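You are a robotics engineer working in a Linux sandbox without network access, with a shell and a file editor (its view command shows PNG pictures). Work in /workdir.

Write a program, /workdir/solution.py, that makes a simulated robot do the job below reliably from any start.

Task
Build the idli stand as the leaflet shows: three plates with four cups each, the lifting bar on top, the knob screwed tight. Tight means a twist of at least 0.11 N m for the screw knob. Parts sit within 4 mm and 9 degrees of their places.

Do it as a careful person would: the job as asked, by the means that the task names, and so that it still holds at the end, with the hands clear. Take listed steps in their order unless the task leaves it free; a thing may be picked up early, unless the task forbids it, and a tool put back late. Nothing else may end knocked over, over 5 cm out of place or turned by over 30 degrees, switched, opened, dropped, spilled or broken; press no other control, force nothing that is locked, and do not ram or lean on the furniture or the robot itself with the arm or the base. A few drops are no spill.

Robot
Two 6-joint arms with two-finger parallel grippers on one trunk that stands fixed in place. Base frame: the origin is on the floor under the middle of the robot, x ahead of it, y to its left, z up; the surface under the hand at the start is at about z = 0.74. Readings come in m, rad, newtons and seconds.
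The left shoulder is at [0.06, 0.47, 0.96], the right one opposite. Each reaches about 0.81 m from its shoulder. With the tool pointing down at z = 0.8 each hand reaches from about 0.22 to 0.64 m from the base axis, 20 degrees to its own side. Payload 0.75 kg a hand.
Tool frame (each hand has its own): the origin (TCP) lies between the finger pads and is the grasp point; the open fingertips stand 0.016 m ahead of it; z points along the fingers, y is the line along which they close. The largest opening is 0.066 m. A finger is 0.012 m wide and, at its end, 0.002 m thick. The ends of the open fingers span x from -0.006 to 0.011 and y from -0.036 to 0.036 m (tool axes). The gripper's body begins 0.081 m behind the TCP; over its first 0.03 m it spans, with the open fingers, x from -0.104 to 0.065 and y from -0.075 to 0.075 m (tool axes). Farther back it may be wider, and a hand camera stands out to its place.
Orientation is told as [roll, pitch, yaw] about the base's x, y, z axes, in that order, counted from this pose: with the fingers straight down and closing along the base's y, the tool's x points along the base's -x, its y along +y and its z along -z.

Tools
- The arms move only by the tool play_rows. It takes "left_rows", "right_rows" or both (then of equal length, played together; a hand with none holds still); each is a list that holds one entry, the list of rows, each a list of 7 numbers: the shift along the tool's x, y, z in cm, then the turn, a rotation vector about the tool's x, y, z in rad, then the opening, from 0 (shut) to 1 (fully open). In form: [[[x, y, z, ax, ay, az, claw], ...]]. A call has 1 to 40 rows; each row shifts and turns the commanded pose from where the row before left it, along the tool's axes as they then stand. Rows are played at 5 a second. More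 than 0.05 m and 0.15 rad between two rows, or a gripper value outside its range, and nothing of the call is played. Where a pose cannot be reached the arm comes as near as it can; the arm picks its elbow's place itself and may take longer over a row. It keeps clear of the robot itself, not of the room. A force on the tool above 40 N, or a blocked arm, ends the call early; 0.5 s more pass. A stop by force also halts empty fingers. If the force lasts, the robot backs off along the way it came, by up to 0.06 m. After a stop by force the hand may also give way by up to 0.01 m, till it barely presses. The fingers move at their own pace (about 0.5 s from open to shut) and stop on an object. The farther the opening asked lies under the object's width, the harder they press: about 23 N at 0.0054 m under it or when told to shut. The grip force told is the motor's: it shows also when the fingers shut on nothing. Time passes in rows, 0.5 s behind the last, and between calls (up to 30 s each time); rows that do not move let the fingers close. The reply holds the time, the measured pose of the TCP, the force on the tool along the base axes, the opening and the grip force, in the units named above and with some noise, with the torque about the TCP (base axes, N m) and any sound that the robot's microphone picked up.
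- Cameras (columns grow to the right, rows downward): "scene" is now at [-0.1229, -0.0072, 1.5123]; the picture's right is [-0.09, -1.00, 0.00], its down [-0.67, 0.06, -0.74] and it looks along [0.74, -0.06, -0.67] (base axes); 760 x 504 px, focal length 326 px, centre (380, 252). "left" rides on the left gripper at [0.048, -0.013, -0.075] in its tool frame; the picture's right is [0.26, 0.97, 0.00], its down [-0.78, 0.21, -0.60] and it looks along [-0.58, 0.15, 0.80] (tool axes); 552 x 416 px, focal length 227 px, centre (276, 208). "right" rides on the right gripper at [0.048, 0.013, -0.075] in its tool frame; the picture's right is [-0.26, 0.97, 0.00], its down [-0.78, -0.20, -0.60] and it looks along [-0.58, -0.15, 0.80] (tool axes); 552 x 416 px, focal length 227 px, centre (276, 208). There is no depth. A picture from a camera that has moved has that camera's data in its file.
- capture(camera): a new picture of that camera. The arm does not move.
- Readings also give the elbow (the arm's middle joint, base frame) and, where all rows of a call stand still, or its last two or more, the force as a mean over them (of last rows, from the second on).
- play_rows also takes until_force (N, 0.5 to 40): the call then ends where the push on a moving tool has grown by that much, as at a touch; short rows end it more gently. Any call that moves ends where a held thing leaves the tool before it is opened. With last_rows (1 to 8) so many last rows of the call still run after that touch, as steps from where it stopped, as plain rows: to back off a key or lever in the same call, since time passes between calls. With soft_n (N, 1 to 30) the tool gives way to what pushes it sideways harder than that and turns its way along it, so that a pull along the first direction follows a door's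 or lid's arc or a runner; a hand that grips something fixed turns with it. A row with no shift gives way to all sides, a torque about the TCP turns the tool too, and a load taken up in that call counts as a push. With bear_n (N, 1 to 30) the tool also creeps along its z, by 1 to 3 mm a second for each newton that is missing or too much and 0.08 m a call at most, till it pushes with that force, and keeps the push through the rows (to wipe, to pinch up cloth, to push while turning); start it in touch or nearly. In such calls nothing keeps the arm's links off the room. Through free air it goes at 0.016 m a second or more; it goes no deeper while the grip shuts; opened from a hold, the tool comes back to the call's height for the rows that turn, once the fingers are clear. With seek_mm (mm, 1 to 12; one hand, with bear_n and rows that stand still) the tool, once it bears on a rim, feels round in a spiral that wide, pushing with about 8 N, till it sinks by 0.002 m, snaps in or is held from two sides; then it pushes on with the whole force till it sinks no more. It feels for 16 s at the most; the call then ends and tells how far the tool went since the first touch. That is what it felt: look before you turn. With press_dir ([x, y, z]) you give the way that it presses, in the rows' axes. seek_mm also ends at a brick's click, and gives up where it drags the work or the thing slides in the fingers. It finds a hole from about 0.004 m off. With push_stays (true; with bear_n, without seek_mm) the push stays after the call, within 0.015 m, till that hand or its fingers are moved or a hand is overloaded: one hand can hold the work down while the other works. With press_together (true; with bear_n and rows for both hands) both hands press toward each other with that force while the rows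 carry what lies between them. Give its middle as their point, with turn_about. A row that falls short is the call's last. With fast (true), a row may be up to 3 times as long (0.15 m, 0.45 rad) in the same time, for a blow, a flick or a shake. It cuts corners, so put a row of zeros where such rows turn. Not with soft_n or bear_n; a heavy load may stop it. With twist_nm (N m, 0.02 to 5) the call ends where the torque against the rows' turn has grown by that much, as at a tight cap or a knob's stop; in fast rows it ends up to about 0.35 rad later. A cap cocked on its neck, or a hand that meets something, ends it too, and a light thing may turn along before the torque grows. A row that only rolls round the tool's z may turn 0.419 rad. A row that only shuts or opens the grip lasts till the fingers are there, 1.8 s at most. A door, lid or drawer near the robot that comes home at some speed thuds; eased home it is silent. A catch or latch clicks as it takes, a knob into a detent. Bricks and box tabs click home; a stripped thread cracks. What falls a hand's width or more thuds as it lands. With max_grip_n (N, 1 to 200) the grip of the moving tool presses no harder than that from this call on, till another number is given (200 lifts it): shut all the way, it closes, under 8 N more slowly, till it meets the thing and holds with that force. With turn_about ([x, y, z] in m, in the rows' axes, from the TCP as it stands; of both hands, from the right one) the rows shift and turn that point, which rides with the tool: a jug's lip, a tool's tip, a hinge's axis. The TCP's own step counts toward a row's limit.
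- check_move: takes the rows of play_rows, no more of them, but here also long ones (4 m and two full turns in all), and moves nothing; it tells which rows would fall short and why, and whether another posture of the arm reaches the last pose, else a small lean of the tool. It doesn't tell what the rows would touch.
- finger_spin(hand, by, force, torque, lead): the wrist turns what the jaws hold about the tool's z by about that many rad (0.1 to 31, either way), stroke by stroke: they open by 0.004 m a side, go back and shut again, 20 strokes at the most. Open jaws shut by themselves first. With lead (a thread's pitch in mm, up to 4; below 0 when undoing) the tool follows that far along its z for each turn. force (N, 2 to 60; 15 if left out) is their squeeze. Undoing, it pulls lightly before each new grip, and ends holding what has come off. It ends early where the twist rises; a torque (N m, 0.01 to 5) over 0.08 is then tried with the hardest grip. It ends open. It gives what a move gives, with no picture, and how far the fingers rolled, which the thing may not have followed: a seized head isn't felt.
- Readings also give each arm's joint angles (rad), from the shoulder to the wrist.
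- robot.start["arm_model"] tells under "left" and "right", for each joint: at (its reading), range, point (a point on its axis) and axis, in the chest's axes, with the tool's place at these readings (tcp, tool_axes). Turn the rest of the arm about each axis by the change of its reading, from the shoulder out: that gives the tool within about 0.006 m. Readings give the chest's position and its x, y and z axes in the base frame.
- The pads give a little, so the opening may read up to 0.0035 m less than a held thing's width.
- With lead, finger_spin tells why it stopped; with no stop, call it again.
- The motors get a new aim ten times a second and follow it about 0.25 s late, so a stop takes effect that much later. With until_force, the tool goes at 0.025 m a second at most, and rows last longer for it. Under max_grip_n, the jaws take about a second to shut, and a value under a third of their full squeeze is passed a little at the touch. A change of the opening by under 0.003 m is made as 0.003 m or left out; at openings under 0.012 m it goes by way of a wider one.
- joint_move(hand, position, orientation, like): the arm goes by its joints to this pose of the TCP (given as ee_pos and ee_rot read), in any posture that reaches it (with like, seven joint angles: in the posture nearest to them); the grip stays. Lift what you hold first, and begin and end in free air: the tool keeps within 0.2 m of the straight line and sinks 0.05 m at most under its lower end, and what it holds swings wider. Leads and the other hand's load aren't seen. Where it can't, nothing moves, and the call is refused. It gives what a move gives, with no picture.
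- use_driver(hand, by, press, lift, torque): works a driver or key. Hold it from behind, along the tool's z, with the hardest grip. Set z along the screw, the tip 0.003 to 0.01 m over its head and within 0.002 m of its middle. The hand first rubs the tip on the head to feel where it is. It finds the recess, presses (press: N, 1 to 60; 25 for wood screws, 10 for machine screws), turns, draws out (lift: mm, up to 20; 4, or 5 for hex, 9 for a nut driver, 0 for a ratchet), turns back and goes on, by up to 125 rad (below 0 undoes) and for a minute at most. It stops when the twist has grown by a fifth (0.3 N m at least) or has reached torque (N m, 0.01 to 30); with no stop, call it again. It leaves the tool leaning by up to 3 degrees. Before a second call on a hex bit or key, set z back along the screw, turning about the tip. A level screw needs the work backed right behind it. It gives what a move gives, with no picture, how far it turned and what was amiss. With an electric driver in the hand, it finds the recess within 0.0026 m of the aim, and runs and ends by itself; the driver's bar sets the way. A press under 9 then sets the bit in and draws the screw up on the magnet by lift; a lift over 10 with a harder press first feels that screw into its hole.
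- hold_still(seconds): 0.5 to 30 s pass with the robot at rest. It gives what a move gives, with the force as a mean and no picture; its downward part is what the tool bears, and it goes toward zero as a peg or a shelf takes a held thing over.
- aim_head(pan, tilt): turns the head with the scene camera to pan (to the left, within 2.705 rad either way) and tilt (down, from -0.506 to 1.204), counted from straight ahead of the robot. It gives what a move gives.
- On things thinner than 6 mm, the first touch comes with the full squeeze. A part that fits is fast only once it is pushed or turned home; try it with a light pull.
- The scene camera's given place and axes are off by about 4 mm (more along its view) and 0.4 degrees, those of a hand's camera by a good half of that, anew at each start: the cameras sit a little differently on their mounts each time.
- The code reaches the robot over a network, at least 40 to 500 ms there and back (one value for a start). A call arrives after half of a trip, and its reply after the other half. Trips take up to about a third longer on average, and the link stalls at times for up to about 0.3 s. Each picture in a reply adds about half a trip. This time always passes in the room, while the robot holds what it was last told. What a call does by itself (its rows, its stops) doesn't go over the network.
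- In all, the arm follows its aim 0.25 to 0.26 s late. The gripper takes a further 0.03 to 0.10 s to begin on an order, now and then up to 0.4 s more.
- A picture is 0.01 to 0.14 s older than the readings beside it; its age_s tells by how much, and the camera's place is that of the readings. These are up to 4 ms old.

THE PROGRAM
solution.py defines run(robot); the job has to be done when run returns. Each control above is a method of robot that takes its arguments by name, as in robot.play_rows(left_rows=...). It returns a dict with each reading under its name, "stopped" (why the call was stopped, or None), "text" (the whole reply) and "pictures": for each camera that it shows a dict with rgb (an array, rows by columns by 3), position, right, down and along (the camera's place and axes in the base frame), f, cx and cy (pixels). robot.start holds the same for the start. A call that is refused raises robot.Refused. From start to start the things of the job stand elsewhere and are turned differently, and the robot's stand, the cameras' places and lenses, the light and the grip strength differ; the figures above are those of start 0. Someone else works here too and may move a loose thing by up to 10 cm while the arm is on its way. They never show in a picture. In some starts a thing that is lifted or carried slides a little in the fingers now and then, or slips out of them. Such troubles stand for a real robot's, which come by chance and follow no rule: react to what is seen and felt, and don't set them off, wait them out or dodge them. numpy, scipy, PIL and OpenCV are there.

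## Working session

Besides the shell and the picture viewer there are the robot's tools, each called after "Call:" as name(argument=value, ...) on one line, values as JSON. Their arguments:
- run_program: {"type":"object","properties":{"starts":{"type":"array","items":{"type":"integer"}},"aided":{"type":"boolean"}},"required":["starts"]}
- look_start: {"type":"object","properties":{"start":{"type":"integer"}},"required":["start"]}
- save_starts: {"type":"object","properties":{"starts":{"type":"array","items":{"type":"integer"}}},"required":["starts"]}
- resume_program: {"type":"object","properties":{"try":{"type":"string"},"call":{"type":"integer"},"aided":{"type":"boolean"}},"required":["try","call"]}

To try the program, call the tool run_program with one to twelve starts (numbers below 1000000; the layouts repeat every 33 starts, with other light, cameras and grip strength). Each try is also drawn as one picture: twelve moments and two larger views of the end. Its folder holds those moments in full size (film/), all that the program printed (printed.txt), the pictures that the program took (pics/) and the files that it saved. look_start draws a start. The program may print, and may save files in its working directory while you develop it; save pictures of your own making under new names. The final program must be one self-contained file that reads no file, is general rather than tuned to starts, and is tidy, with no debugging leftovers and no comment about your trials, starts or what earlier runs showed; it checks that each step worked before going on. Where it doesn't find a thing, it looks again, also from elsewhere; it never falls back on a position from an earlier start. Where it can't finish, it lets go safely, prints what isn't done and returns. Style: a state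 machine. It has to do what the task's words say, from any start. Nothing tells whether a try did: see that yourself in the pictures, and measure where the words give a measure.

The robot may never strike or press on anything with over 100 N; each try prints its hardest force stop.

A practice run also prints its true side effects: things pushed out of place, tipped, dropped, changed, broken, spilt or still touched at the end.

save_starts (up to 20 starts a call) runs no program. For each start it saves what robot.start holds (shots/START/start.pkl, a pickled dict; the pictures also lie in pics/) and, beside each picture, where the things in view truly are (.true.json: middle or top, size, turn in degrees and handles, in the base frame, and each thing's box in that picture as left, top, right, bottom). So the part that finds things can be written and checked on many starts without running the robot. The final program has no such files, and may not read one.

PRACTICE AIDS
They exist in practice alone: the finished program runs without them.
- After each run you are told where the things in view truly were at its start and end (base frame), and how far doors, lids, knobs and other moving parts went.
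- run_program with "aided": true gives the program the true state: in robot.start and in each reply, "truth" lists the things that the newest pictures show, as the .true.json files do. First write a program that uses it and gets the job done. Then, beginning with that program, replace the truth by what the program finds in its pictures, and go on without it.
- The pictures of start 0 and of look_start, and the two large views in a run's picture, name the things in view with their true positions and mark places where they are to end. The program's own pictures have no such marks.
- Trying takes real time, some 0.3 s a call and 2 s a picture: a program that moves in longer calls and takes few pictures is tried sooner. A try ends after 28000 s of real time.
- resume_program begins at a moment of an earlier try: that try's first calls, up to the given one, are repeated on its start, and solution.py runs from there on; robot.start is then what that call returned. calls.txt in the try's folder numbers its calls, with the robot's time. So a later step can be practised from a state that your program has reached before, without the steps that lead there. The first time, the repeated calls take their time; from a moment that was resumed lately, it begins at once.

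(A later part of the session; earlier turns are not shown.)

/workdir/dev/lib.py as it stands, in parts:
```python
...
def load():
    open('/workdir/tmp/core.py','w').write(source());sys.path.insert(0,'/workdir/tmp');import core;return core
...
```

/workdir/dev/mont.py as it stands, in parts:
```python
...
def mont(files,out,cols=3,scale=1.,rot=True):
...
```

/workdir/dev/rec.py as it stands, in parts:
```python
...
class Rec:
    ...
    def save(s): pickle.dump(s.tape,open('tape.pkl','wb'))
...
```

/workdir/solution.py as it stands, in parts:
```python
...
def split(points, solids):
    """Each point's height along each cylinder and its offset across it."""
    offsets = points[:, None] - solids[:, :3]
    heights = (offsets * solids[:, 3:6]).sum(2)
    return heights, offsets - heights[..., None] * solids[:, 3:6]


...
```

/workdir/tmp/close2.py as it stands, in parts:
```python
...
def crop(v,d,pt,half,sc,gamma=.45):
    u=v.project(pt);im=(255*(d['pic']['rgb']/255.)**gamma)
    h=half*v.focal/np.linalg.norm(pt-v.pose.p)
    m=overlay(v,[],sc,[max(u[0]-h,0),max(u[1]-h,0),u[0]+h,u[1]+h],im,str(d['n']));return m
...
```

Call:
run_program(starts=[264,265,268,271,274,276,280,283,286,289,292,295])

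```text
start 264: the program ran to its end; ended at 1203 s after 452 calls; force stops 0; side effects: none; picture: runs/043_start264/film.png
truly, at the start (base frame, m): idli stand middle [0.528, -0.048, 0.841], turned 83.0 degrees; idli plate middle [0.651, 0.338, 0.774], turned -86.0 degrees; idli cup middle [0.303, -0.21, 0.761], turned 62.0 degrees; idli cup middle [0.367, -0.28, 0.765], turned -90.0 degrees; idli cup middle [0.381, -0.35, 0.765], turned 8.0 degrees; idli cup middle [0.508, -0.191, 0.765], turned -23.0 degrees; idli plate middle [0.573, 0.154, 0.774], turned -79.0 degrees; idli cup middle [0.49, -0.447, 0.756], turned -16.0 degrees; idli cup middle [0.447, -0.362, 0.765], turned -90.0 degrees; idli cup middle [0.47, -0.266, 0.765], turned 169.0 degrees; idli cup middle [0.38, -0.43, 0.756], turned -177.0 degrees; idli plate middle [0.415, 0.38, 0.774], turned -119.0 degrees; idli cup middle [0.527, -0.362, 0.765], turned -90.0 degrees; idli cup middle [0.694, -0.252, 0.756], turned 81.0 degrees; idli cup middle [0.607, -0.28, 0.765], turned -90.0 degrees; idli cup middle [0.749, -0.346, 0.756], turned -20.0 degrees
truly, at the end (base frame, m): idli stand middle [0.387, -0.059, 0.841], turned 50.0 degrees; idli plate middle [0.387, -0.058, 0.891], turned -129.0 degrees; idli cup middle [0.339, -0.064, 0.768], turned -68.0 degrees; idli plate middle [0.386, -0.058, 0.791], turned -130.0 degrees; idli cup middle [0.392, -0.105, 0.868], turned 21.0 degrees; idli cup middle [0.389, -0.106, 0.768], turned -174.0 degrees; idli cup middle [0.381, -0.012, 0.868], turned -111.0 degrees; idli plate middle [0.387, -0.059, 0.841], turned -131.0 degrees; idli cup middle [0.391, -0.106, 0.818], turned -59.0 degrees; idli cup middle [0.436, -0.052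, 0.868], turned 103.0 degrees; idli cup middle [0.34, -0.063, 0.818], turned -59.0 degrees; idli cup middle [0.34, -0.063, 0.868], turned 2.0 degrees; lifting bar middle [0.386, -0.059, 0.922], turned -43.0 degrees; screw knob middle [0.387, -0.059, 0.941], turned 10.0 degrees; blue chopping board middle [0.487, -0.28, 0.744], turned -90.0 degrees
The stand is built and the knob is tight.

start 265: the program ran to its end; ended at 1160 s after 476 calls; force stops 0; side effects: none; picture: runs/043_start265/film.png
truly, at the start (base frame, m): idli stand middle [0.471, 0.005, 0.841], turned -102.0 degrees; idli plate middle [0.578, 0.417, 0.774], turned -139.0 degrees; idli cup middle [0.317, -0.148, 0.765], turned -90.0 degrees; idli cup middle [0.501, -0.24, 0.765], turned 125.0 degrees; idli cup middle [0.317, -0.403, 0.756], turned 10.0 degrees; idli cup middle [0.39, -0.325, 0.765], turned 88.0 degrees; idli plate middle [0.523, 0.204, 0.774], turned -79.0 degrees; idli cup middle [0.397, -0.23, 0.765], turned -90.0 degrees; idli cup middle [0.459, -0.318, 0.765], turned -71.0 degrees; idli cup middle [0.492, -0.141, 0.765], turned -157.0 degrees; idli cup middle [0.4, -0.401, 0.756], turned 132.0 degrees; idli plate middle [0.351, 0.376, 0.774], turned -68.0 degrees; idli cup middle [0.492, -0.4, 0.756], turned 70.0 degrees; idli cup middle [0.614, -0.039, 0.756], turned 146.0 degrees; idli cup middle [0.629, -0.246, 0.756], turned -18.0 degrees; idli cup middle [0.574, -0.38, 0.761], turned -34.0 degrees
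truly, at the end (base frame, m): idli stand middle [0.335, -0.008, 0.841], turned -122.0 degrees; idli plate middle [0.336, -0.008, 0.891], turned 150.0 degrees; idli cup middle [0.29, -0.021, 0.768], turned 157.0 degrees; idli cup middle [0.29, -0.021, 0.818], turned 75.0 degrees; idli plate middle [0.335, -0.008, 0.791], turned -121.0 degrees; idli cup middle [0.347, -0.053, 0.768], turned -80.0 degrees; idli cup middle [0.325, 0.036, 0.818], turned -12.0 degrees; idli cup middle [0.383, 0.004, 0.868], turned -149.0 degrees; idli plate middle [0.336, -0.008, 0.841], turned -121.0 degrees; idli cup middle [0.324, 0.037, 0.868], turned 142.0 degrees; idli cup middle [0.347, -0.053, 0.868], turned -167.0 degrees; idli cup middle [0.29, -0.021, 0.868], turned 33.0 degrees; lifting bar middle [0.335, -0.009, 0.922], turned -122.0 degrees; screw knob middle [0.335, -0.008, 0.941], turned 169.0 degrees; green chopping board middle [0.437, 0.29, 0.744], turned -90.0 degrees; blue chopping board middle [0.437, -0.23, 0.744], turned -90.0 degrees
fetch: the fingers have closed to 0 mm on the cup
The stand is built and the knob is tight.

start 268: the program ran to its end; ended at 1166 s after 480 calls; force stops 0; side effects: none; picture: runs/043_start268/film.png
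truly, at the start (base frame, m): idli stand middle [0.417, 0.012, 0.841], turned 171.0 degrees; idli plate middle [0.567, 0.402, 0.774], turned 99.0 degrees; idli cup middle [0.308, -0.151, 0.765], turned -89.0 degrees; idli cup middle [0.28, -0.236, 0.765], turned -163.0 degrees; idli cup middle [0.484, -0.23, 0.765], turned -176.0 degrees; idli cup middle [0.388, -0.15, 0.765], turned -89.0 degrees; idli plate middle [0.523, 0.204, 0.774], turned -79.0 degrees; idli cup middle [0.376, -0.313, 0.765], turned 168.0 degrees; idli cup middle [0.469, -0.404, 0.756], turned 79.0 degrees; idli cup middle [0.468, -0.149, 0.765], turned -89.0 degrees; idli cup middle [0.352, -0.407, 0.756], turned -14.0 degrees; idli plate middle [0.351, 0.376, 0.774], turned -68.0 degrees; idli cup middle [0.47, -0.313, 0.765], turned -89.0 degrees; idli cup middle [0.586, -0.144, 0.765], turned 170.0 degrees; idli cup middle [0.615, -0.221, 0.756], turned 102.0 degrees; idli cup middle [0.706, -0.299, 0.756], turned -169.0 degrees
truly, at the end (base frame, m): idli stand middle [0.333, -0.006, 0.841], turned 149.0 degrees; idli plate middle [0.333, -0.006, 0.891], turned 60.0 degrees; idli cup middle [0.286, -0.02, 0.768], turned -160.0 degrees; idli plate middle [0.332, -0.007, 0.791], turned -120.0 degrees; idli cup middle [0.287, -0.016, 0.818], turned -150.0 degrees; idli cup middle [0.345, -0.052, 0.868], turned 111.0 degrees; idli cup middle [0.344, -0.052, 0.768], turned -77.0 degrees; idli cup middle [0.321, 0.04, 0.868], turned 56.0 degrees; idli plate middle [0.333, -0.006, 0.841], turned -122.0 degrees; idli cup middle [0.379, 0.008, 0.868], turned 131.0 degrees; idli cup middle [0.287, -0.019, 0.868], turned -138.0 degrees; lifting bar middle [0.333, -0.007, 0.922], turned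 149.0 degrees; screw knob middle [0.333, -0.006, 0.941], turned -157.0 degrees; green chopping board middle [0.437, 0.29, 0.744], turned -90.0 degrees; blue chopping board middle [0.429, -0.232, 0.744], turned -89.0 degrees
fetch: the right arm was stopped on its way
The stand is built and the knob is tight.

start 271: the program ran to its end; ended at 1081 s after 430 calls; force stops 0; side effects: none; picture: runs/043_start271/film.png
truly, at the start (base frame, m): idli stand middle [0.409, -0.086, 0.841], turned -81.0 degrees; idli plate middle [0.575, 0.294, 0.774], turned -178.0 degrees; idli cup middle [0.316, -0.263, 0.765], turned -91.0 degrees; idli cup middle [0.453, -0.49, 0.756], turned -50.0 degrees; idli cup middle [0.295, -0.462, 0.765], turned -16.0 degrees; idli cup middle [0.396, -0.264, 0.765], turned -91.0 degrees; idli plate middle [0.526, 0.099, 0.774], turned -81.0 degrees; idli cup middle [0.395, -0.346, 0.765], turned -91.0 degrees; idli cup middle [0.394, -0.428, 0.765], turned -91.0 degrees; idli cup middle [0.486, -0.258, 0.765], turned -89.0 degrees; idli cup middle [0.294, -0.348, 0.765], turned 152.0 degrees; idli plate middle [0.361, 0.277, 0.774], turned -70.0 degrees; idli cup middle [0.477, -0.367, 0.765], turned -141.0 degrees; idli cup middle [0.59, -0.135, 0.756], turned 109.0 degrees; idli cup middle [0.565, -0.331, 0.765], turned 34.0 degrees; idli cup middle [0.56, -0.5, 0.756], turned -63.0 degrees
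truly, at the end (base frame, m): idli stand middle [0.352, -0.076, 0.841], turned -121.0 degrees; idli plate middle [0.352, -0.076, 0.891], turned 148.0 degrees; idli cup middle [0.364, -0.124, 0.868], turned 7.0 degrees; idli cup middle [0.343, -0.03, 0.868], turned 60.0 degrees; idli cup middle [0.341, -0.032, 0.768], turned -66.0 degrees; idli plate middle [0.352, -0.077, 0.791], turned -121.0 degrees; idli cup middle [0.4, -0.066, 0.868], turned -17.0 degrees; idli cup middle [0.363, -0.122, 0.768], turned -62.0 degrees; idli cup middle [0.34, -0.03, 0.818], turned -160.0 degrees; idli plate middle [0.352, -0.076, 0.841], turned -122.0 degrees; idli cup middle [0.362, -0.121, 0.818], turned -102.0 degrees; idli cup middle [0.306, -0.09, 0.768], turned 92.0 degrees; idli cup middle [0.306, -0.088, 0.818], turned 75.0 degrees; idli cup middle [0.307, -0.088, 0.868], turned -5.0 degrees; lifting bar middle [0.352, -0.076, 0.922], turned -35.0 degrees; screw knob middle [0.352, -0.076, 0.941], turned 88.0 degrees
The stand is built and the knob is tight.

start 274: the program ran to its end; ended at 1363 s after 515 calls; force stops 0; side effects: none; picture: runs/043_start274/film.png
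truly, at the start (base frame, m): idli stand middle [0.532, -0.032, 0.841], turned -89.0 degrees; idli plate middle [0.645, 0.387, 0.774], turned -68.0 degrees; idli cup middle [0.377, -0.21, 0.765], turned 177.0 degrees; idli cup middle [0.367, -0.28, 0.765], turned -90.0 degrees; idli cup middle [0.45, -0.353, 0.765], turned 27.0 degrees; idli cup middle [0.447, -0.198, 0.765], turned -90.0 degrees; idli plate middle [0.607, 0.178, 0.774], turned 77.0 degrees; idli cup middle [0.543, -0.252, 0.765], turned 33.0 degrees; idli cup middle [0.349, -0.446, 0.756], turned -108.0 degrees; idli cup middle [0.337, -0.356, 0.765], turned 77.0 degrees; idli cup middle [0.525, -0.446, 0.756], turned -145.0 degrees; idli plate middle [0.437, 0.403, 0.774], turned -84.0 degrees; idli cup middle [0.439, -0.456, 0.756], turned -98.0 degrees; idli cup middle [0.607, -0.164, 0.765], turned 114.0 degrees; idli cup middle [0.671, -0.286, 0.756], turned -127.0 degrees; idli cup middle [0.731, -0.384, 0.756], turned -143.0 degrees
truly, at the end (base frame, m): idli stand middle [0.385, -0.058, 0.841], turned -129.0 degrees; idli plate middle [0.385, -0.058, 0.891], turned -127.0 degrees; idli cup middle [0.393, -0.104, 0.768], turned -75.0 degrees; idli cup middle [0.391, -0.105, 0.818], turned 51.0 degrees; idli cup middle [0.377, -0.011, 0.768], turned -67.0 degrees; idli plate middle [0.385, -0.058, 0.791], turned 55.0 degrees; idli cup middle [0.432, -0.05, 0.868], turned -23.0 degrees; idli cup middle [0.378, -0.011, 0.818], turned 126.0 degrees; idli cup middle [0.392, -0.104, 0.868], turned -130.0 degrees; idli plate middle [0.385, -0.058, 0.841], turned -126.0 degrees; idli cup middle [0.379, -0.011, 0.868], turned -28.0 degrees; idli cup middle [0.338, -0.066, 0.768], turned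 125.0 degrees; idli cup middle [0.339, -0.065, 0.818], turned -104.0 degrees; idli cup middle [0.338, -0.065, 0.868], turned -105.0 degrees; lifting bar middle [0.385, -0.058, 0.922], turned 141.0 degrees; screw knob middle [0.385, -0.058, 0.941], turned 46.0 degrees
The stand is built and the knob is tight.

start 276: the program ran to its end; ended at 1287 s after 450 calls; force stops 0; side effects: none; picture: runs/043_start276/film.png
truly, at the start (base frame, m): idli stand middle [0.445, 0.013, 0.841], turned -83.0 degrees; idli plate middle [0.523, 0.376, 0.774], turned -90.0 degrees; idli cup middle [0.317, -0.148, 0.765], turned -90.0 degrees; idli cup middle [0.317, -0.23, 0.765], turned -90.0 degrees; idli cup middle [0.342, -0.312, 0.765], turned 111.0 degrees; idli cup middle [0.447, -0.315, 0.765], turned 99.0 degrees; idli plate middle [0.523, 0.204, 0.774], turned -79.0 degrees; idli cup middle [0.397, -0.23, 0.765], turned -90.0 degrees; idli cup middle [0.319, -0.409, 0.756], turned -19.0 degrees; idli cup middle [0.477, -0.148, 0.765], turned -90.0 degrees; idli cup middle [0.477, -0.23, 0.765], turned -90.0 degrees; idli plate middle [0.351, 0.376, 0.774], turned -68.0 degrees; idli cup middle [0.454, -0.4, 0.756], turned -98.0 degrees; idli cup middle [0.547, -0.193, 0.765], turned 92.0 degrees; idli cup middle [0.662, -0.234, 0.756], turned -70.0 degrees; idli cup middle [0.55, -0.267, 0.765], turned 97.0 degrees
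truly, at the end (base frame, m): idli stand middle [0.343, -0.014, 0.841], turned -122.0 degrees; idli plate middle [0.343, -0.014, 0.891], turned -118.0 degrees; idli cup middle [0.354, -0.06, 0.768], turned -91.0 degrees; idli cup middle [0.299, -0.029, 0.818], turned 150.0 degrees; idli plate middle [0.343, -0.014, 0.791], turned -120.0 degrees; idli cup middle [0.297, -0.028, 0.768], turned -62.0 degrees; idli cup middle [0.356, -0.059, 0.868], turned -18.0 degrees; idli plate middle [0.343, -0.014, 0.841], turned -117.0 degrees; idli cup middle [0.299, -0.028, 0.868], turned -36.0 degrees; idli cup middle [0.328, 0.033, 0.818], turned 125.0 degrees; idli cup middle [0.329, 0.033, 0.868], turned -38.0 degrees; idli cup middle [0.387, 0.0, 0.868], turned 144.0 degrees; lifting bar middle [0.343, -0.014, 0.922], turned -120.0 degrees; screw knob middle [0.343, -0.014, 0.941], turned 96.0 degrees; green chopping board middle [0.437, 0.29, 0.744], turned -90.0 degrees; blue chopping board middle [0.437, -0.23, 0.744], turned -90.0 degrees
fetch: the fingers have closed to 0 mm on the cup
The stand is built and the knob is tight.

start 280: the program ran to its end; ended at 1302 s after 529 calls; force stops 0; side effects: none; picture: runs/043_start280/film.png
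truly, at the start (base frame, m): idli stand middle [0.434, 0.019, 0.841], turned -7.0 degrees; idli plate middle [0.514, 0.417, 0.774], turned 25.0 degrees; idli cup middle [0.387, -0.305, 0.765], turned -158.0 degrees; idli cup middle [0.317, -0.23, 0.765], turned -90.0 degrees; idli cup middle [0.317, -0.312, 0.765], turned -90.0 degrees; idli cup middle [0.397, -0.148, 0.765], turned -90.0 degrees; idli plate middle [0.523, 0.204, 0.774], turned -79.0 degrees; idli cup middle [0.379, -0.212, 0.765], turned -90.0 degrees; idli cup middle [0.278, -0.4, 0.756], turned -102.0 degrees; idli cup middle [0.48, -0.201, 0.765], turned -70.0 degrees; idli cup middle [0.373, -0.409, 0.756], turned 36.0 degrees; idli plate middle [0.317, 0.432, 0.774], turned -178.0 degrees; idli cup middle [0.471, -0.346, 0.765], turned 129.0 degrees; idli cup middle [0.601, -0.039, 0.756], turned -78.0 degrees; idli cup middle [0.624, -0.229, 0.761], turned -84.0 degrees; idli cup middle [0.573, -0.348, 0.765], turned -123.0 degrees
truly, at the end (base frame, m): idli stand middle [0.333, -0.009, 0.841], turned -31.0 degrees; idli plate middle [0.334, -0.009, 0.891], turned -30.0 degrees; idli cup middle [0.349, -0.054, 0.768], turned -76.0 degrees; idli plate middle [0.334, -0.009, 0.791], turned -116.0 degrees; idli cup middle [0.318, 0.036, 0.768], turned -69.0 degrees; idli cup middle [0.379, 0.003, 0.868], turned -7.0 degrees; idli cup middle [0.289, -0.024, 0.768], turned -54.0 degrees; idli cup middle [0.322, 0.035, 0.868], turned 115.0 degrees; idli plate middle [0.334, -0.009, 0.841], turned 150.0 degrees; idli cup middle [0.288, -0.024, 0.818], turned -173.0 degrees; idli cup middle [0.288, -0.024, 0.868], turned 64.0 degrees; idli cup middle [0.346, -0.055, 0.868], turned -78.0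 degrees; lifting bar middle [0.334, -0.009, 0.922], turned 60.0 degrees; screw knob middle [0.333, -0.009, 0.941], turned 17.0 degrees; green chopping board middle [0.437, 0.29, 0.744], turned -90.0 degrees; blue chopping board middle [0.437, -0.23, 0.744], turned -90.0 degrees
carry: the cup is not held as it was
carry: the cup is not held as it was
The stand is built and the knob is tight.

start 283: the program ran to its end; ended at 1218 s after 455 calls; force stops 0; side effects: none; picture: runs/043_start283/film.png
truly, at the start (base frame, m): idli stand middle [0.469, 0.016, 0.841], turned -85.0 degrees; idli plate middle [0.573, 0.376, 0.774], turned -90.0 degrees; idli cup middle [0.367, -0.148, 0.765], turned -90.0 degrees; idli cup middle [0.546, -0.301, 0.765], turned -134.0 degrees; idli cup middle [0.367, -0.312, 0.765], turned -90.0 degrees; idli cup middle [0.447, -0.148, 0.765], turned -90.0 degrees; idli plate middle [0.573, 0.204, 0.774], turned -79.0 degrees; idli cup middle [0.447, -0.23, 0.765], turned -90.0 degrees; idli cup middle [0.52, -0.394, 0.756], turned -83.0 degrees; idli cup middle [0.519, -0.215, 0.765], turned 31.0 degrees; idli cup middle [0.387, -0.404, 0.756], turned 54.0 degrees; idli plate middle [0.401, 0.376, 0.774], turned -68.0 degrees; idli cup middle [0.456, -0.303, 0.765], turned -52.0 degrees; idli cup middle [0.635, -0.049, 0.756], turned -99.0 degrees; idli cup middle [0.607, -0.23, 0.765], turned -90.0 degrees; idli cup middle [0.7, -0.252, 0.756], turned -38.0 degrees
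truly, at the end (base frame, m): idli stand middle [0.349, -0.026, 0.841], turned -124.0 degrees; idli plate middle [0.349, -0.026, 0.891], turned -126.0 degrees; idli cup middle [0.396, -0.017, 0.868], turned -85.0 degrees; idli cup middle [0.34, 0.023, 0.768], turned -89.0 degrees; idli plate middle [0.349, -0.026, 0.791], turned -123.0 degrees; idli cup middle [0.359, -0.071, 0.768], turned -74.0 degrees; idli cup middle [0.299, -0.033, 0.868], turned -25.0 degrees; idli cup middle [0.303, -0.036, 0.768], turned 59.0 degrees; idli cup middle [0.343, 0.022, 0.868], turned 124.0 degrees; idli plate middle [0.349, -0.026, 0.841], turned -122.0 degrees; idli cup middle [0.338, 0.022, 0.818], turned -136.0 degrees; idli cup middle [0.304, -0.038, 0.818], turned -63.0 degrees; idli cup middle [0.357, -0.072, 0.868], turned 2.0 degrees; lifting bar middle [0.349, -0.026, 0.922], turned -125.0 degrees; screw knob middle [0.349, -0.026, 0.941], turned -22.0 degrees; green chopping board middle [0.487, 0.29, 0.744], turned -90.0 degrees
The stand is built and the knob is tight.

start 286: the program ran to its end; ended at 1402 s after 511 calls; force stops 0; side effects: none; picture: runs/043_start286/film.png
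truly, at the start (base frame, m): idli stand middle [0.44, -0.048, 0.841], turned -73.0 degrees; idli plate middle [0.591, 0.386, 0.774], turned -125.0 degrees; idli cup middle [0.303, -0.243, 0.765], turned -33.0 degrees; idli cup middle [0.364, -0.456, 0.756], turned 17.0 degrees; idli cup middle [0.29, -0.323, 0.765], turned -162.0 degrees; idli cup middle [0.387, -0.219, 0.765], turned 172.0 degrees; idli plate middle [0.53, 0.154, 0.774], turned -79.0 degrees; idli cup middle [0.487, -0.455, 0.756], turned -150.0 degrees; idli cup middle [0.409, -0.317, 0.765], turned -170.0 degrees; idli cup middle [0.477, -0.198, 0.765], turned -90.0 degrees; idli cup middle [0.487, -0.349, 0.765], turned -86.0 degrees; idli plate middle [0.371, 0.398, 0.774], turned -175.0 degrees; idli cup middle [0.279, -0.449, 0.756], turned 68.0 degrees; idli cup middle [0.591, -0.073, 0.756], turned -129.0 degrees; idli cup middle [0.557, -0.28, 0.765], turned -90.0 degrees; idli cup middle [0.588, -0.397, 0.765], turned 146.0 degrees
truly, at the end (base frame, m): idli stand middle [0.357, -0.059, 0.841], turned -39.0 degrees; idli plate middle [0.357, -0.059, 0.891], turned 141.0 degrees; idli cup middle [0.309, -0.063, 0.768], turned -15.0 degrees; idli cup middle [0.362, -0.106, 0.818], turned 9.0 degrees; idli plate middle [0.357, -0.059, 0.791], turned -131.0 degrees; idli cup middle [0.308, -0.064, 0.868], turned -79.0 degrees; idli cup middle [0.361, -0.106, 0.868], turned -110.0 degrees; idli cup middle [0.309, -0.065, 0.818], turned -37.0 degrees; idli plate middle [0.357, -0.059, 0.841], turned 141.0 degrees; idli cup middle [0.352, -0.01, 0.868], turned 44.0 degrees; idli cup middle [0.361, -0.105, 0.768], turned -81.0 degrees; idli cup middle [0.405, -0.055, 0.868], turned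 -161.0 degrees; lifting bar middle [0.357, -0.058, 0.922], turned -39.0 degrees; screw knob middle [0.357, -0.059, 0.941], turned -125.0 degrees; blue chopping board middle [0.437, -0.28, 0.744], turned -90.0 degrees; green chopping board middle [0.444, 0.241, 0.744], turned -90.0 degrees
fetch: the right arm was stopped on its way
carry: the cup is not held as it was
The stand is built and the knob is tight.

start 289: the program ran to its end; ended at 1307 s after 474 calls; force stops 0; side effects: none; picture: runs/043_start289/film.png
truly, at the start (base frame, m): idli stand middle [0.464, 0.009, 0.841], turned -95.0 degrees; idli plate middle [0.569, 0.424, 0.774], turned 123.0 degrees; idli cup middle [0.317, -0.148, 0.765], turned -90.0 degrees; idli cup middle [0.309, -0.231, 0.765], turned 18.0 degrees; idli cup middle [0.317, -0.38, 0.761], turned 20.0 degrees; idli cup middle [0.397, -0.148, 0.765], turned -90.0 degrees; idli plate middle [0.552, 0.21, 0.774], turned 9.0 degrees; idli cup middle [0.397, -0.23, 0.765], turned -90.0 degrees; idli cup middle [0.397, -0.398, 0.756], turned -107.0 degrees; idli cup middle [0.477, -0.148, 0.765], turned -90.0 degrees; idli cup middle [0.402, -0.311, 0.765], turned 74.0 degrees; idli plate middle [0.313, 0.386, 0.774], turned 99.0 degrees; idli cup middle [0.507, -0.322, 0.765], turned 92.0 degrees; idli cup middle [0.586, -0.088, 0.76], turned 166.0 degrees; idli cup middle [0.524, -0.228, 0.765], turned 117.0 degrees; idli cup middle [0.652, -0.271, 0.756], turned -17.0 degrees
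truly, at the end (base frame, m): idli stand middle [0.331, -0.005, 0.841], turned -125.0 degrees; idli plate middle [0.331, -0.006, 0.891], turned 56.0 degrees; idli cup middle [0.34, -0.051, 0.768], turned 19.0 degrees; idli cup middle [0.322, 0.043, 0.868], turned -132.0 degrees; idli plate middle [0.331, -0.005, 0.791], turned -34.0 degrees; idli cup middle [0.284, -0.014, 0.868], turned -36.0 degrees; idli cup middle [0.284, -0.015, 0.768], turned -78.0 degrees; idli plate middle [0.331, -0.005, 0.841], turned 57.0 degrees; idli cup middle [0.378, 0.005, 0.868], turned 148.0 degrees; idli cup middle [0.285, -0.016, 0.818], turned 158.0 degrees; idli cup middle [0.34, -0.051, 0.868], turned 7.0 degrees; lifting bar middle [0.33, -0.005, 0.922], turned -126.0 degrees; screw knob middle [0.331, -0.005, 0.941], turned 105.0 degrees; green chopping board middle [0.437, 0.29, 0.744], turned -90.0 degrees; blue chopping board middle [0.437, -0.23, 0.744], turned -90.0 degrees
The stand is built and the knob is tight.

start 292: the program ran to its end; ended at 1316 s after 466 calls; force stops 0; side effects: none; picture: runs/043_start292/film.png
truly, at the start (base frame, m): idli stand middle [0.439, 0.03, 0.841], turned -88.0 degrees; idli plate middle [0.546, 0.46, 0.774], turned 77.0 degrees; idli cup middle [0.38, -0.155, 0.765], turned -2.0 degrees; idli cup middle [0.298, -0.405, 0.756], turned -60.0 degrees; idli cup middle [0.292, -0.33, 0.765], turned 0.0 degrees; idli cup middle [0.295, -0.222, 0.765], turned -110.0 degrees; idli plate middle [0.506, 0.21, 0.774], turned 7.0 degrees; idli cup middle [0.466, -0.409, 0.756], turned -50.0 degrees; idli cup middle [0.49, -0.153, 0.765], turned -40.0 degrees; idli cup middle [0.402, -0.232, 0.765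], turned 139.0 degrees; idli cup middle [0.477, -0.23, 0.765], turned -90.0 degrees; idli plate middle [0.342, 0.415, 0.774], turned 177.0 degrees; idli cup middle [0.477, -0.312, 0.765], turned -90.0 degrees; idli cup middle [0.59, -0.09, 0.761], turned -26.0 degrees; idli cup middle [0.557, -0.23, 0.765], turned -90.0 degrees; idli cup middle [0.583, -0.348, 0.765], turned 17.0 degrees
truly, at the end (base frame, m): idli stand middle [0.336, 0.003, 0.841], turned -120.0 degrees; idli plate middle [0.336, 0.003, 0.891], turned -26.0 degrees; idli cup middle [0.32, 0.049, 0.868], turned -69.0 degrees; idli cup middle [0.291, -0.014, 0.818], turned 52.0 degrees; idli cup middle [0.351, -0.042, 0.768], turned -135.0 degrees; idli plate middle [0.336, 0.003, 0.791], turned -24.0 degrees; idli cup middle [0.292, -0.012, 0.868], turned 14.0 degrees; idli cup middle [0.32, 0.047, 0.768], turned -30.0 degrees; idli cup middle [0.291, -0.016, 0.768], turned 158.0 degrees; idli cup middle [0.32, 0.047, 0.818], turned -42.0 degrees; idli plate middle [0.335, 0.003, 0.841], turned 155.0 degrees; idli cup middle [0.382, 0.018, 0.868], turned -25.0 degrees; idli cup middle [0.352, -0.044, 0.868], turned 53.0 degrees; lifting bar middle [0.335, 0.003, 0.922], turned -120.0 degrees; screw knob middle [0.336, 0.003, 0.941], turned -179.0 degrees; green chopping board middle [0.437, 0.29, 0.744], turned -90.0 degrees
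fetch: the right arm was stopped on its way
fetch: the cup is not where it was
The stand is built and the knob is tight.

start 295: the program ran to its end; ended at 1175 s after 453 calls; force stops 0; side effects: none; picture: runs/043_start295/film.png
truly, at the start (base frame, m): idli stand middle [0.456, -0.002, 0.841], turned -97.0 degrees; idli plate middle [0.523, 0.377, 0.774], turned -91.0 degrees; idli cup middle [0.295, -0.146, 0.765], turned 68.0 degrees; idli cup middle [0.318, -0.299, 0.765], turned -72.0 degrees; idli cup middle [0.463, -0.319, 0.765], turned -81.0 degrees; idli cup middle [0.397, -0.148, 0.765], turned -90.0 degrees; idli plate middle [0.521, 0.205, 0.774], turned -80.0 degrees; idli cup middle [0.31, -0.225, 0.765], turned 72.0 degrees; idli cup middle [0.296, -0.4, 0.756], turned 64.0 degrees; idli cup middle [0.477, -0.148, 0.765], turned -90.0 degrees; idli cup middle [0.467, -0.225, 0.765], turned -102.0 degrees; idli plate middle [0.346, 0.409, 0.774], turned 84.0 degrees; idli cup middle [0.415, -0.404, 0.756], turned 149.0 degrees; idli cup middle [0.633, -0.06, 0.756], turned 92.0 degrees; idli cup middle [0.575, -0.222, 0.765], turned 115.0 degrees; idli cup middle [0.56, -0.405, 0.756], turned -28.0 degrees
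truly, at the end (base frame, m): idli stand middle [0.342, 0.004, 0.841], turned -127.0 degrees; idli plate middle [0.342, 0.004, 0.891], turned -124.0 degrees; idli cup middle [0.295, -0.003, 0.818], turned -21.0 degrees; idli cup middle [0.332, 0.052, 0.868], turned -68.0 degrees; idli plate middle [0.342, 0.004, 0.791], turned -125.0 degrees; idli cup middle [0.349, -0.041, 0.768], turned 81.0 degrees; idli cup middle [0.388, 0.012, 0.868], turned 150.0 degrees; idli cup middle [0.294, -0.002, 0.768], turned -70.0 degrees; idli plate middle [0.341, 0.004, 0.841], turned 55.0 degrees; idli cup middle [0.296, -0.005, 0.868], turned -139.0 degrees; idli cup middle [0.349, -0.043, 0.868], turned 10.0 degrees; lifting bar middle [0.342, 0.004, 0.922], turned -39.0 degrees; screw knob middle [0.342, 0.004, 0.941], turned 23.0 degrees; green chopping board middle [0.436, 0.292, 0.744], turned -91.0 degrees; blue chopping board middle [0.437, -0.23, 0.744], turned -90.0 degrees
The stand is built and the knob is tight.
```

```bash
cd /workdir; cmp solution.py tmp/v/standalone_043.py && cmp solution.py runs/043_start264/solution.py && echo same; python - <<'EOF'
import glob,os,json,numpy as np
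from PIL import Image,ImageDraw
S={264:(.387,-.059),265:(.335,-.008),268:(.333,-.006),271:(.352,-.076),274:(.385,-.058),276:(.343,-.014),280:(.333,-.009),283:(.349,-.026),286:(.357,-.059),289:(.331,-.005),292:(.336,.003),295:(.342,.004)}
tiles=[]
for s,xy in S.items():
    fs=sorted((f for f in glob.glob(f'runs/043_start{s}/pics/*.png') if 'scene' not in f),key=lambda f:int(os.path.basename(f).split('_')[0]))
    runs=[]
    for f in fs:
        side='right' in f
        if runs and runs[-1][0]==side: runs[-1][1].append(f)
        else: runs.append((side,[f]))
    long=[r for side,r in runs if side and len(r)>=14]
    print(s,[(len(r),os.path.basename(r[-1])[:3]) for r in long])
    for k,r in enumerate(long):
        if int(os.path.basename(r[0]).split('_')[0])<30 and len(r)<20 or r is long[-1] and r[-1]==fs[-1]: continue
        f=r[-1];j=json.load(open(f[:-3]+'json'));d=np.r_[xy,.78+.05*min(sum(t[0]==s for t in tiles),2)]-j['position']
        u,v=np.array([d@j['right'],d@j['down']])/(d@j['along'])*j['f']+[j['cx'],j['cy']];u=np.clip(u,150,402);v=np.clip(v,115,301)
        m=Image.open(f).convert('RGB').crop((int(u-150),int(v-115),int(u+150),int(v+115))).rotate(180);ImageDraw.Draw(m).text((3,3),f'{s} {os.path.basename(f)[:3]}',fill=(255,0,0));tiles.append((s,m))
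W=Image.new('RGB',(1800,230*((len(tiles)+5)//6)))
for i,(s,m) in enumerate(tiles): W.paste(m,(i%6*300,i//6*230))
W.save('tmp/m1.png');print(len(tiles))
EOF
```

```text
same
264 [(16, '076'), (16, '173'), (16, '260'), (16, '351')]
265 [(16, '174'), (16, '286'), (16, '377')]
268 [(16, '069'), (16, '193'), (21, '302'), (16, '383')]
271 [(16, '177'), (16, '265'), (16, '347')]
274 [(16, '230'), (18, '320'), (19, '407')]
276 [(14, '070'), (21, '188'), (16, '274'), (16, '363')]
280 [(23, '115'), (16, '220'), (16, '319'), (28, '440')]
283 [(14, '069'), (17, '170'), (19, '268'), (16, '360')]
286 [(16, '177'), (21, '284'), (23, '391')]
289 [(16, '208'), (16, '297'), (16, '384')]
292 [(21, '187'), (21, '288'), (16, '370'), (14, '518')]
295 [(16, '175'), (16, '265'), (16, '351')]
37
```

View /workdir/tmp/m1.png

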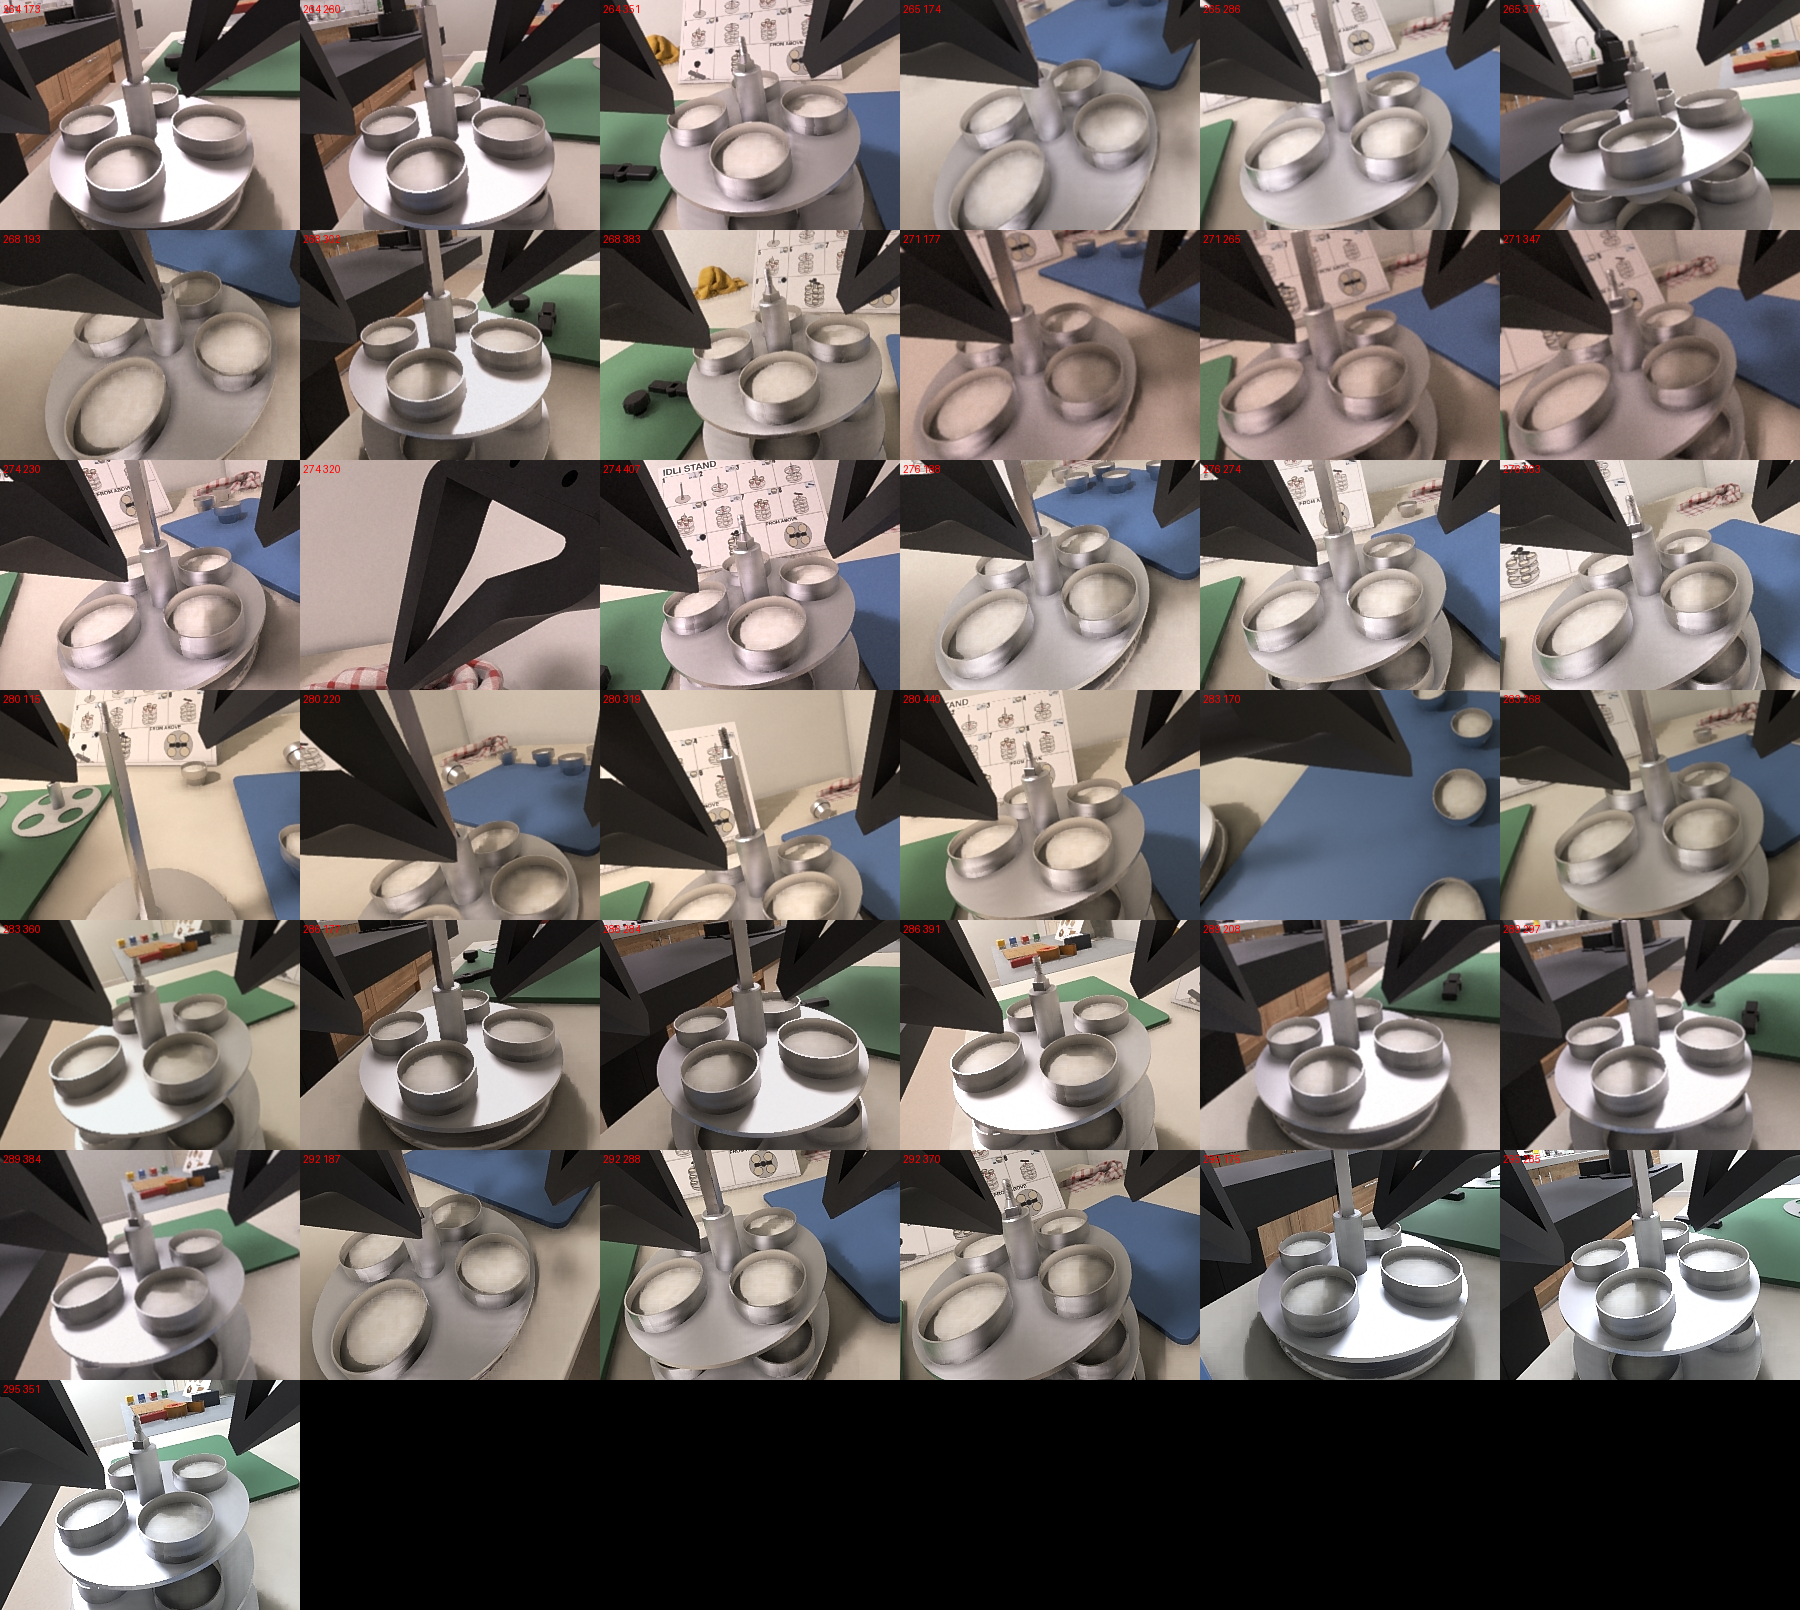

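```bash
cd /workdir && python - <<'EOF'
import glob,os,sys
sys.path[:0]=['dev'];from mont import mont
def pics(s): return sorted((f for f in glob.glob(f'runs/043_start{s}/pics/*.png') if 'right' in f),key=lambda f:int(os.path.basename(f).split('_')[0]))
def upto(s,n,k): return [f for f in pics(s) if int(os.path.basename(f).split('_')[0])<=n][-k:]
mont(upto(274,320,3)[:1]+upto(283,170,2)[:1]+upto(280,220,1)+upto(280,319,1),'tmp/m1.png',4,.8)
mont(upto(280,440,28)[:24],'tmp/m2.png',8,.4)
mont(upto(268,302,21)[:16]+upto(286,284,21)[:16]+upto(286,391,23)[:16]+upto(292,187,21)[:16]+upto(292,288,21)[:16],'tmp/m3.png',8,.36)
EOF
```

```text
(no output)
```

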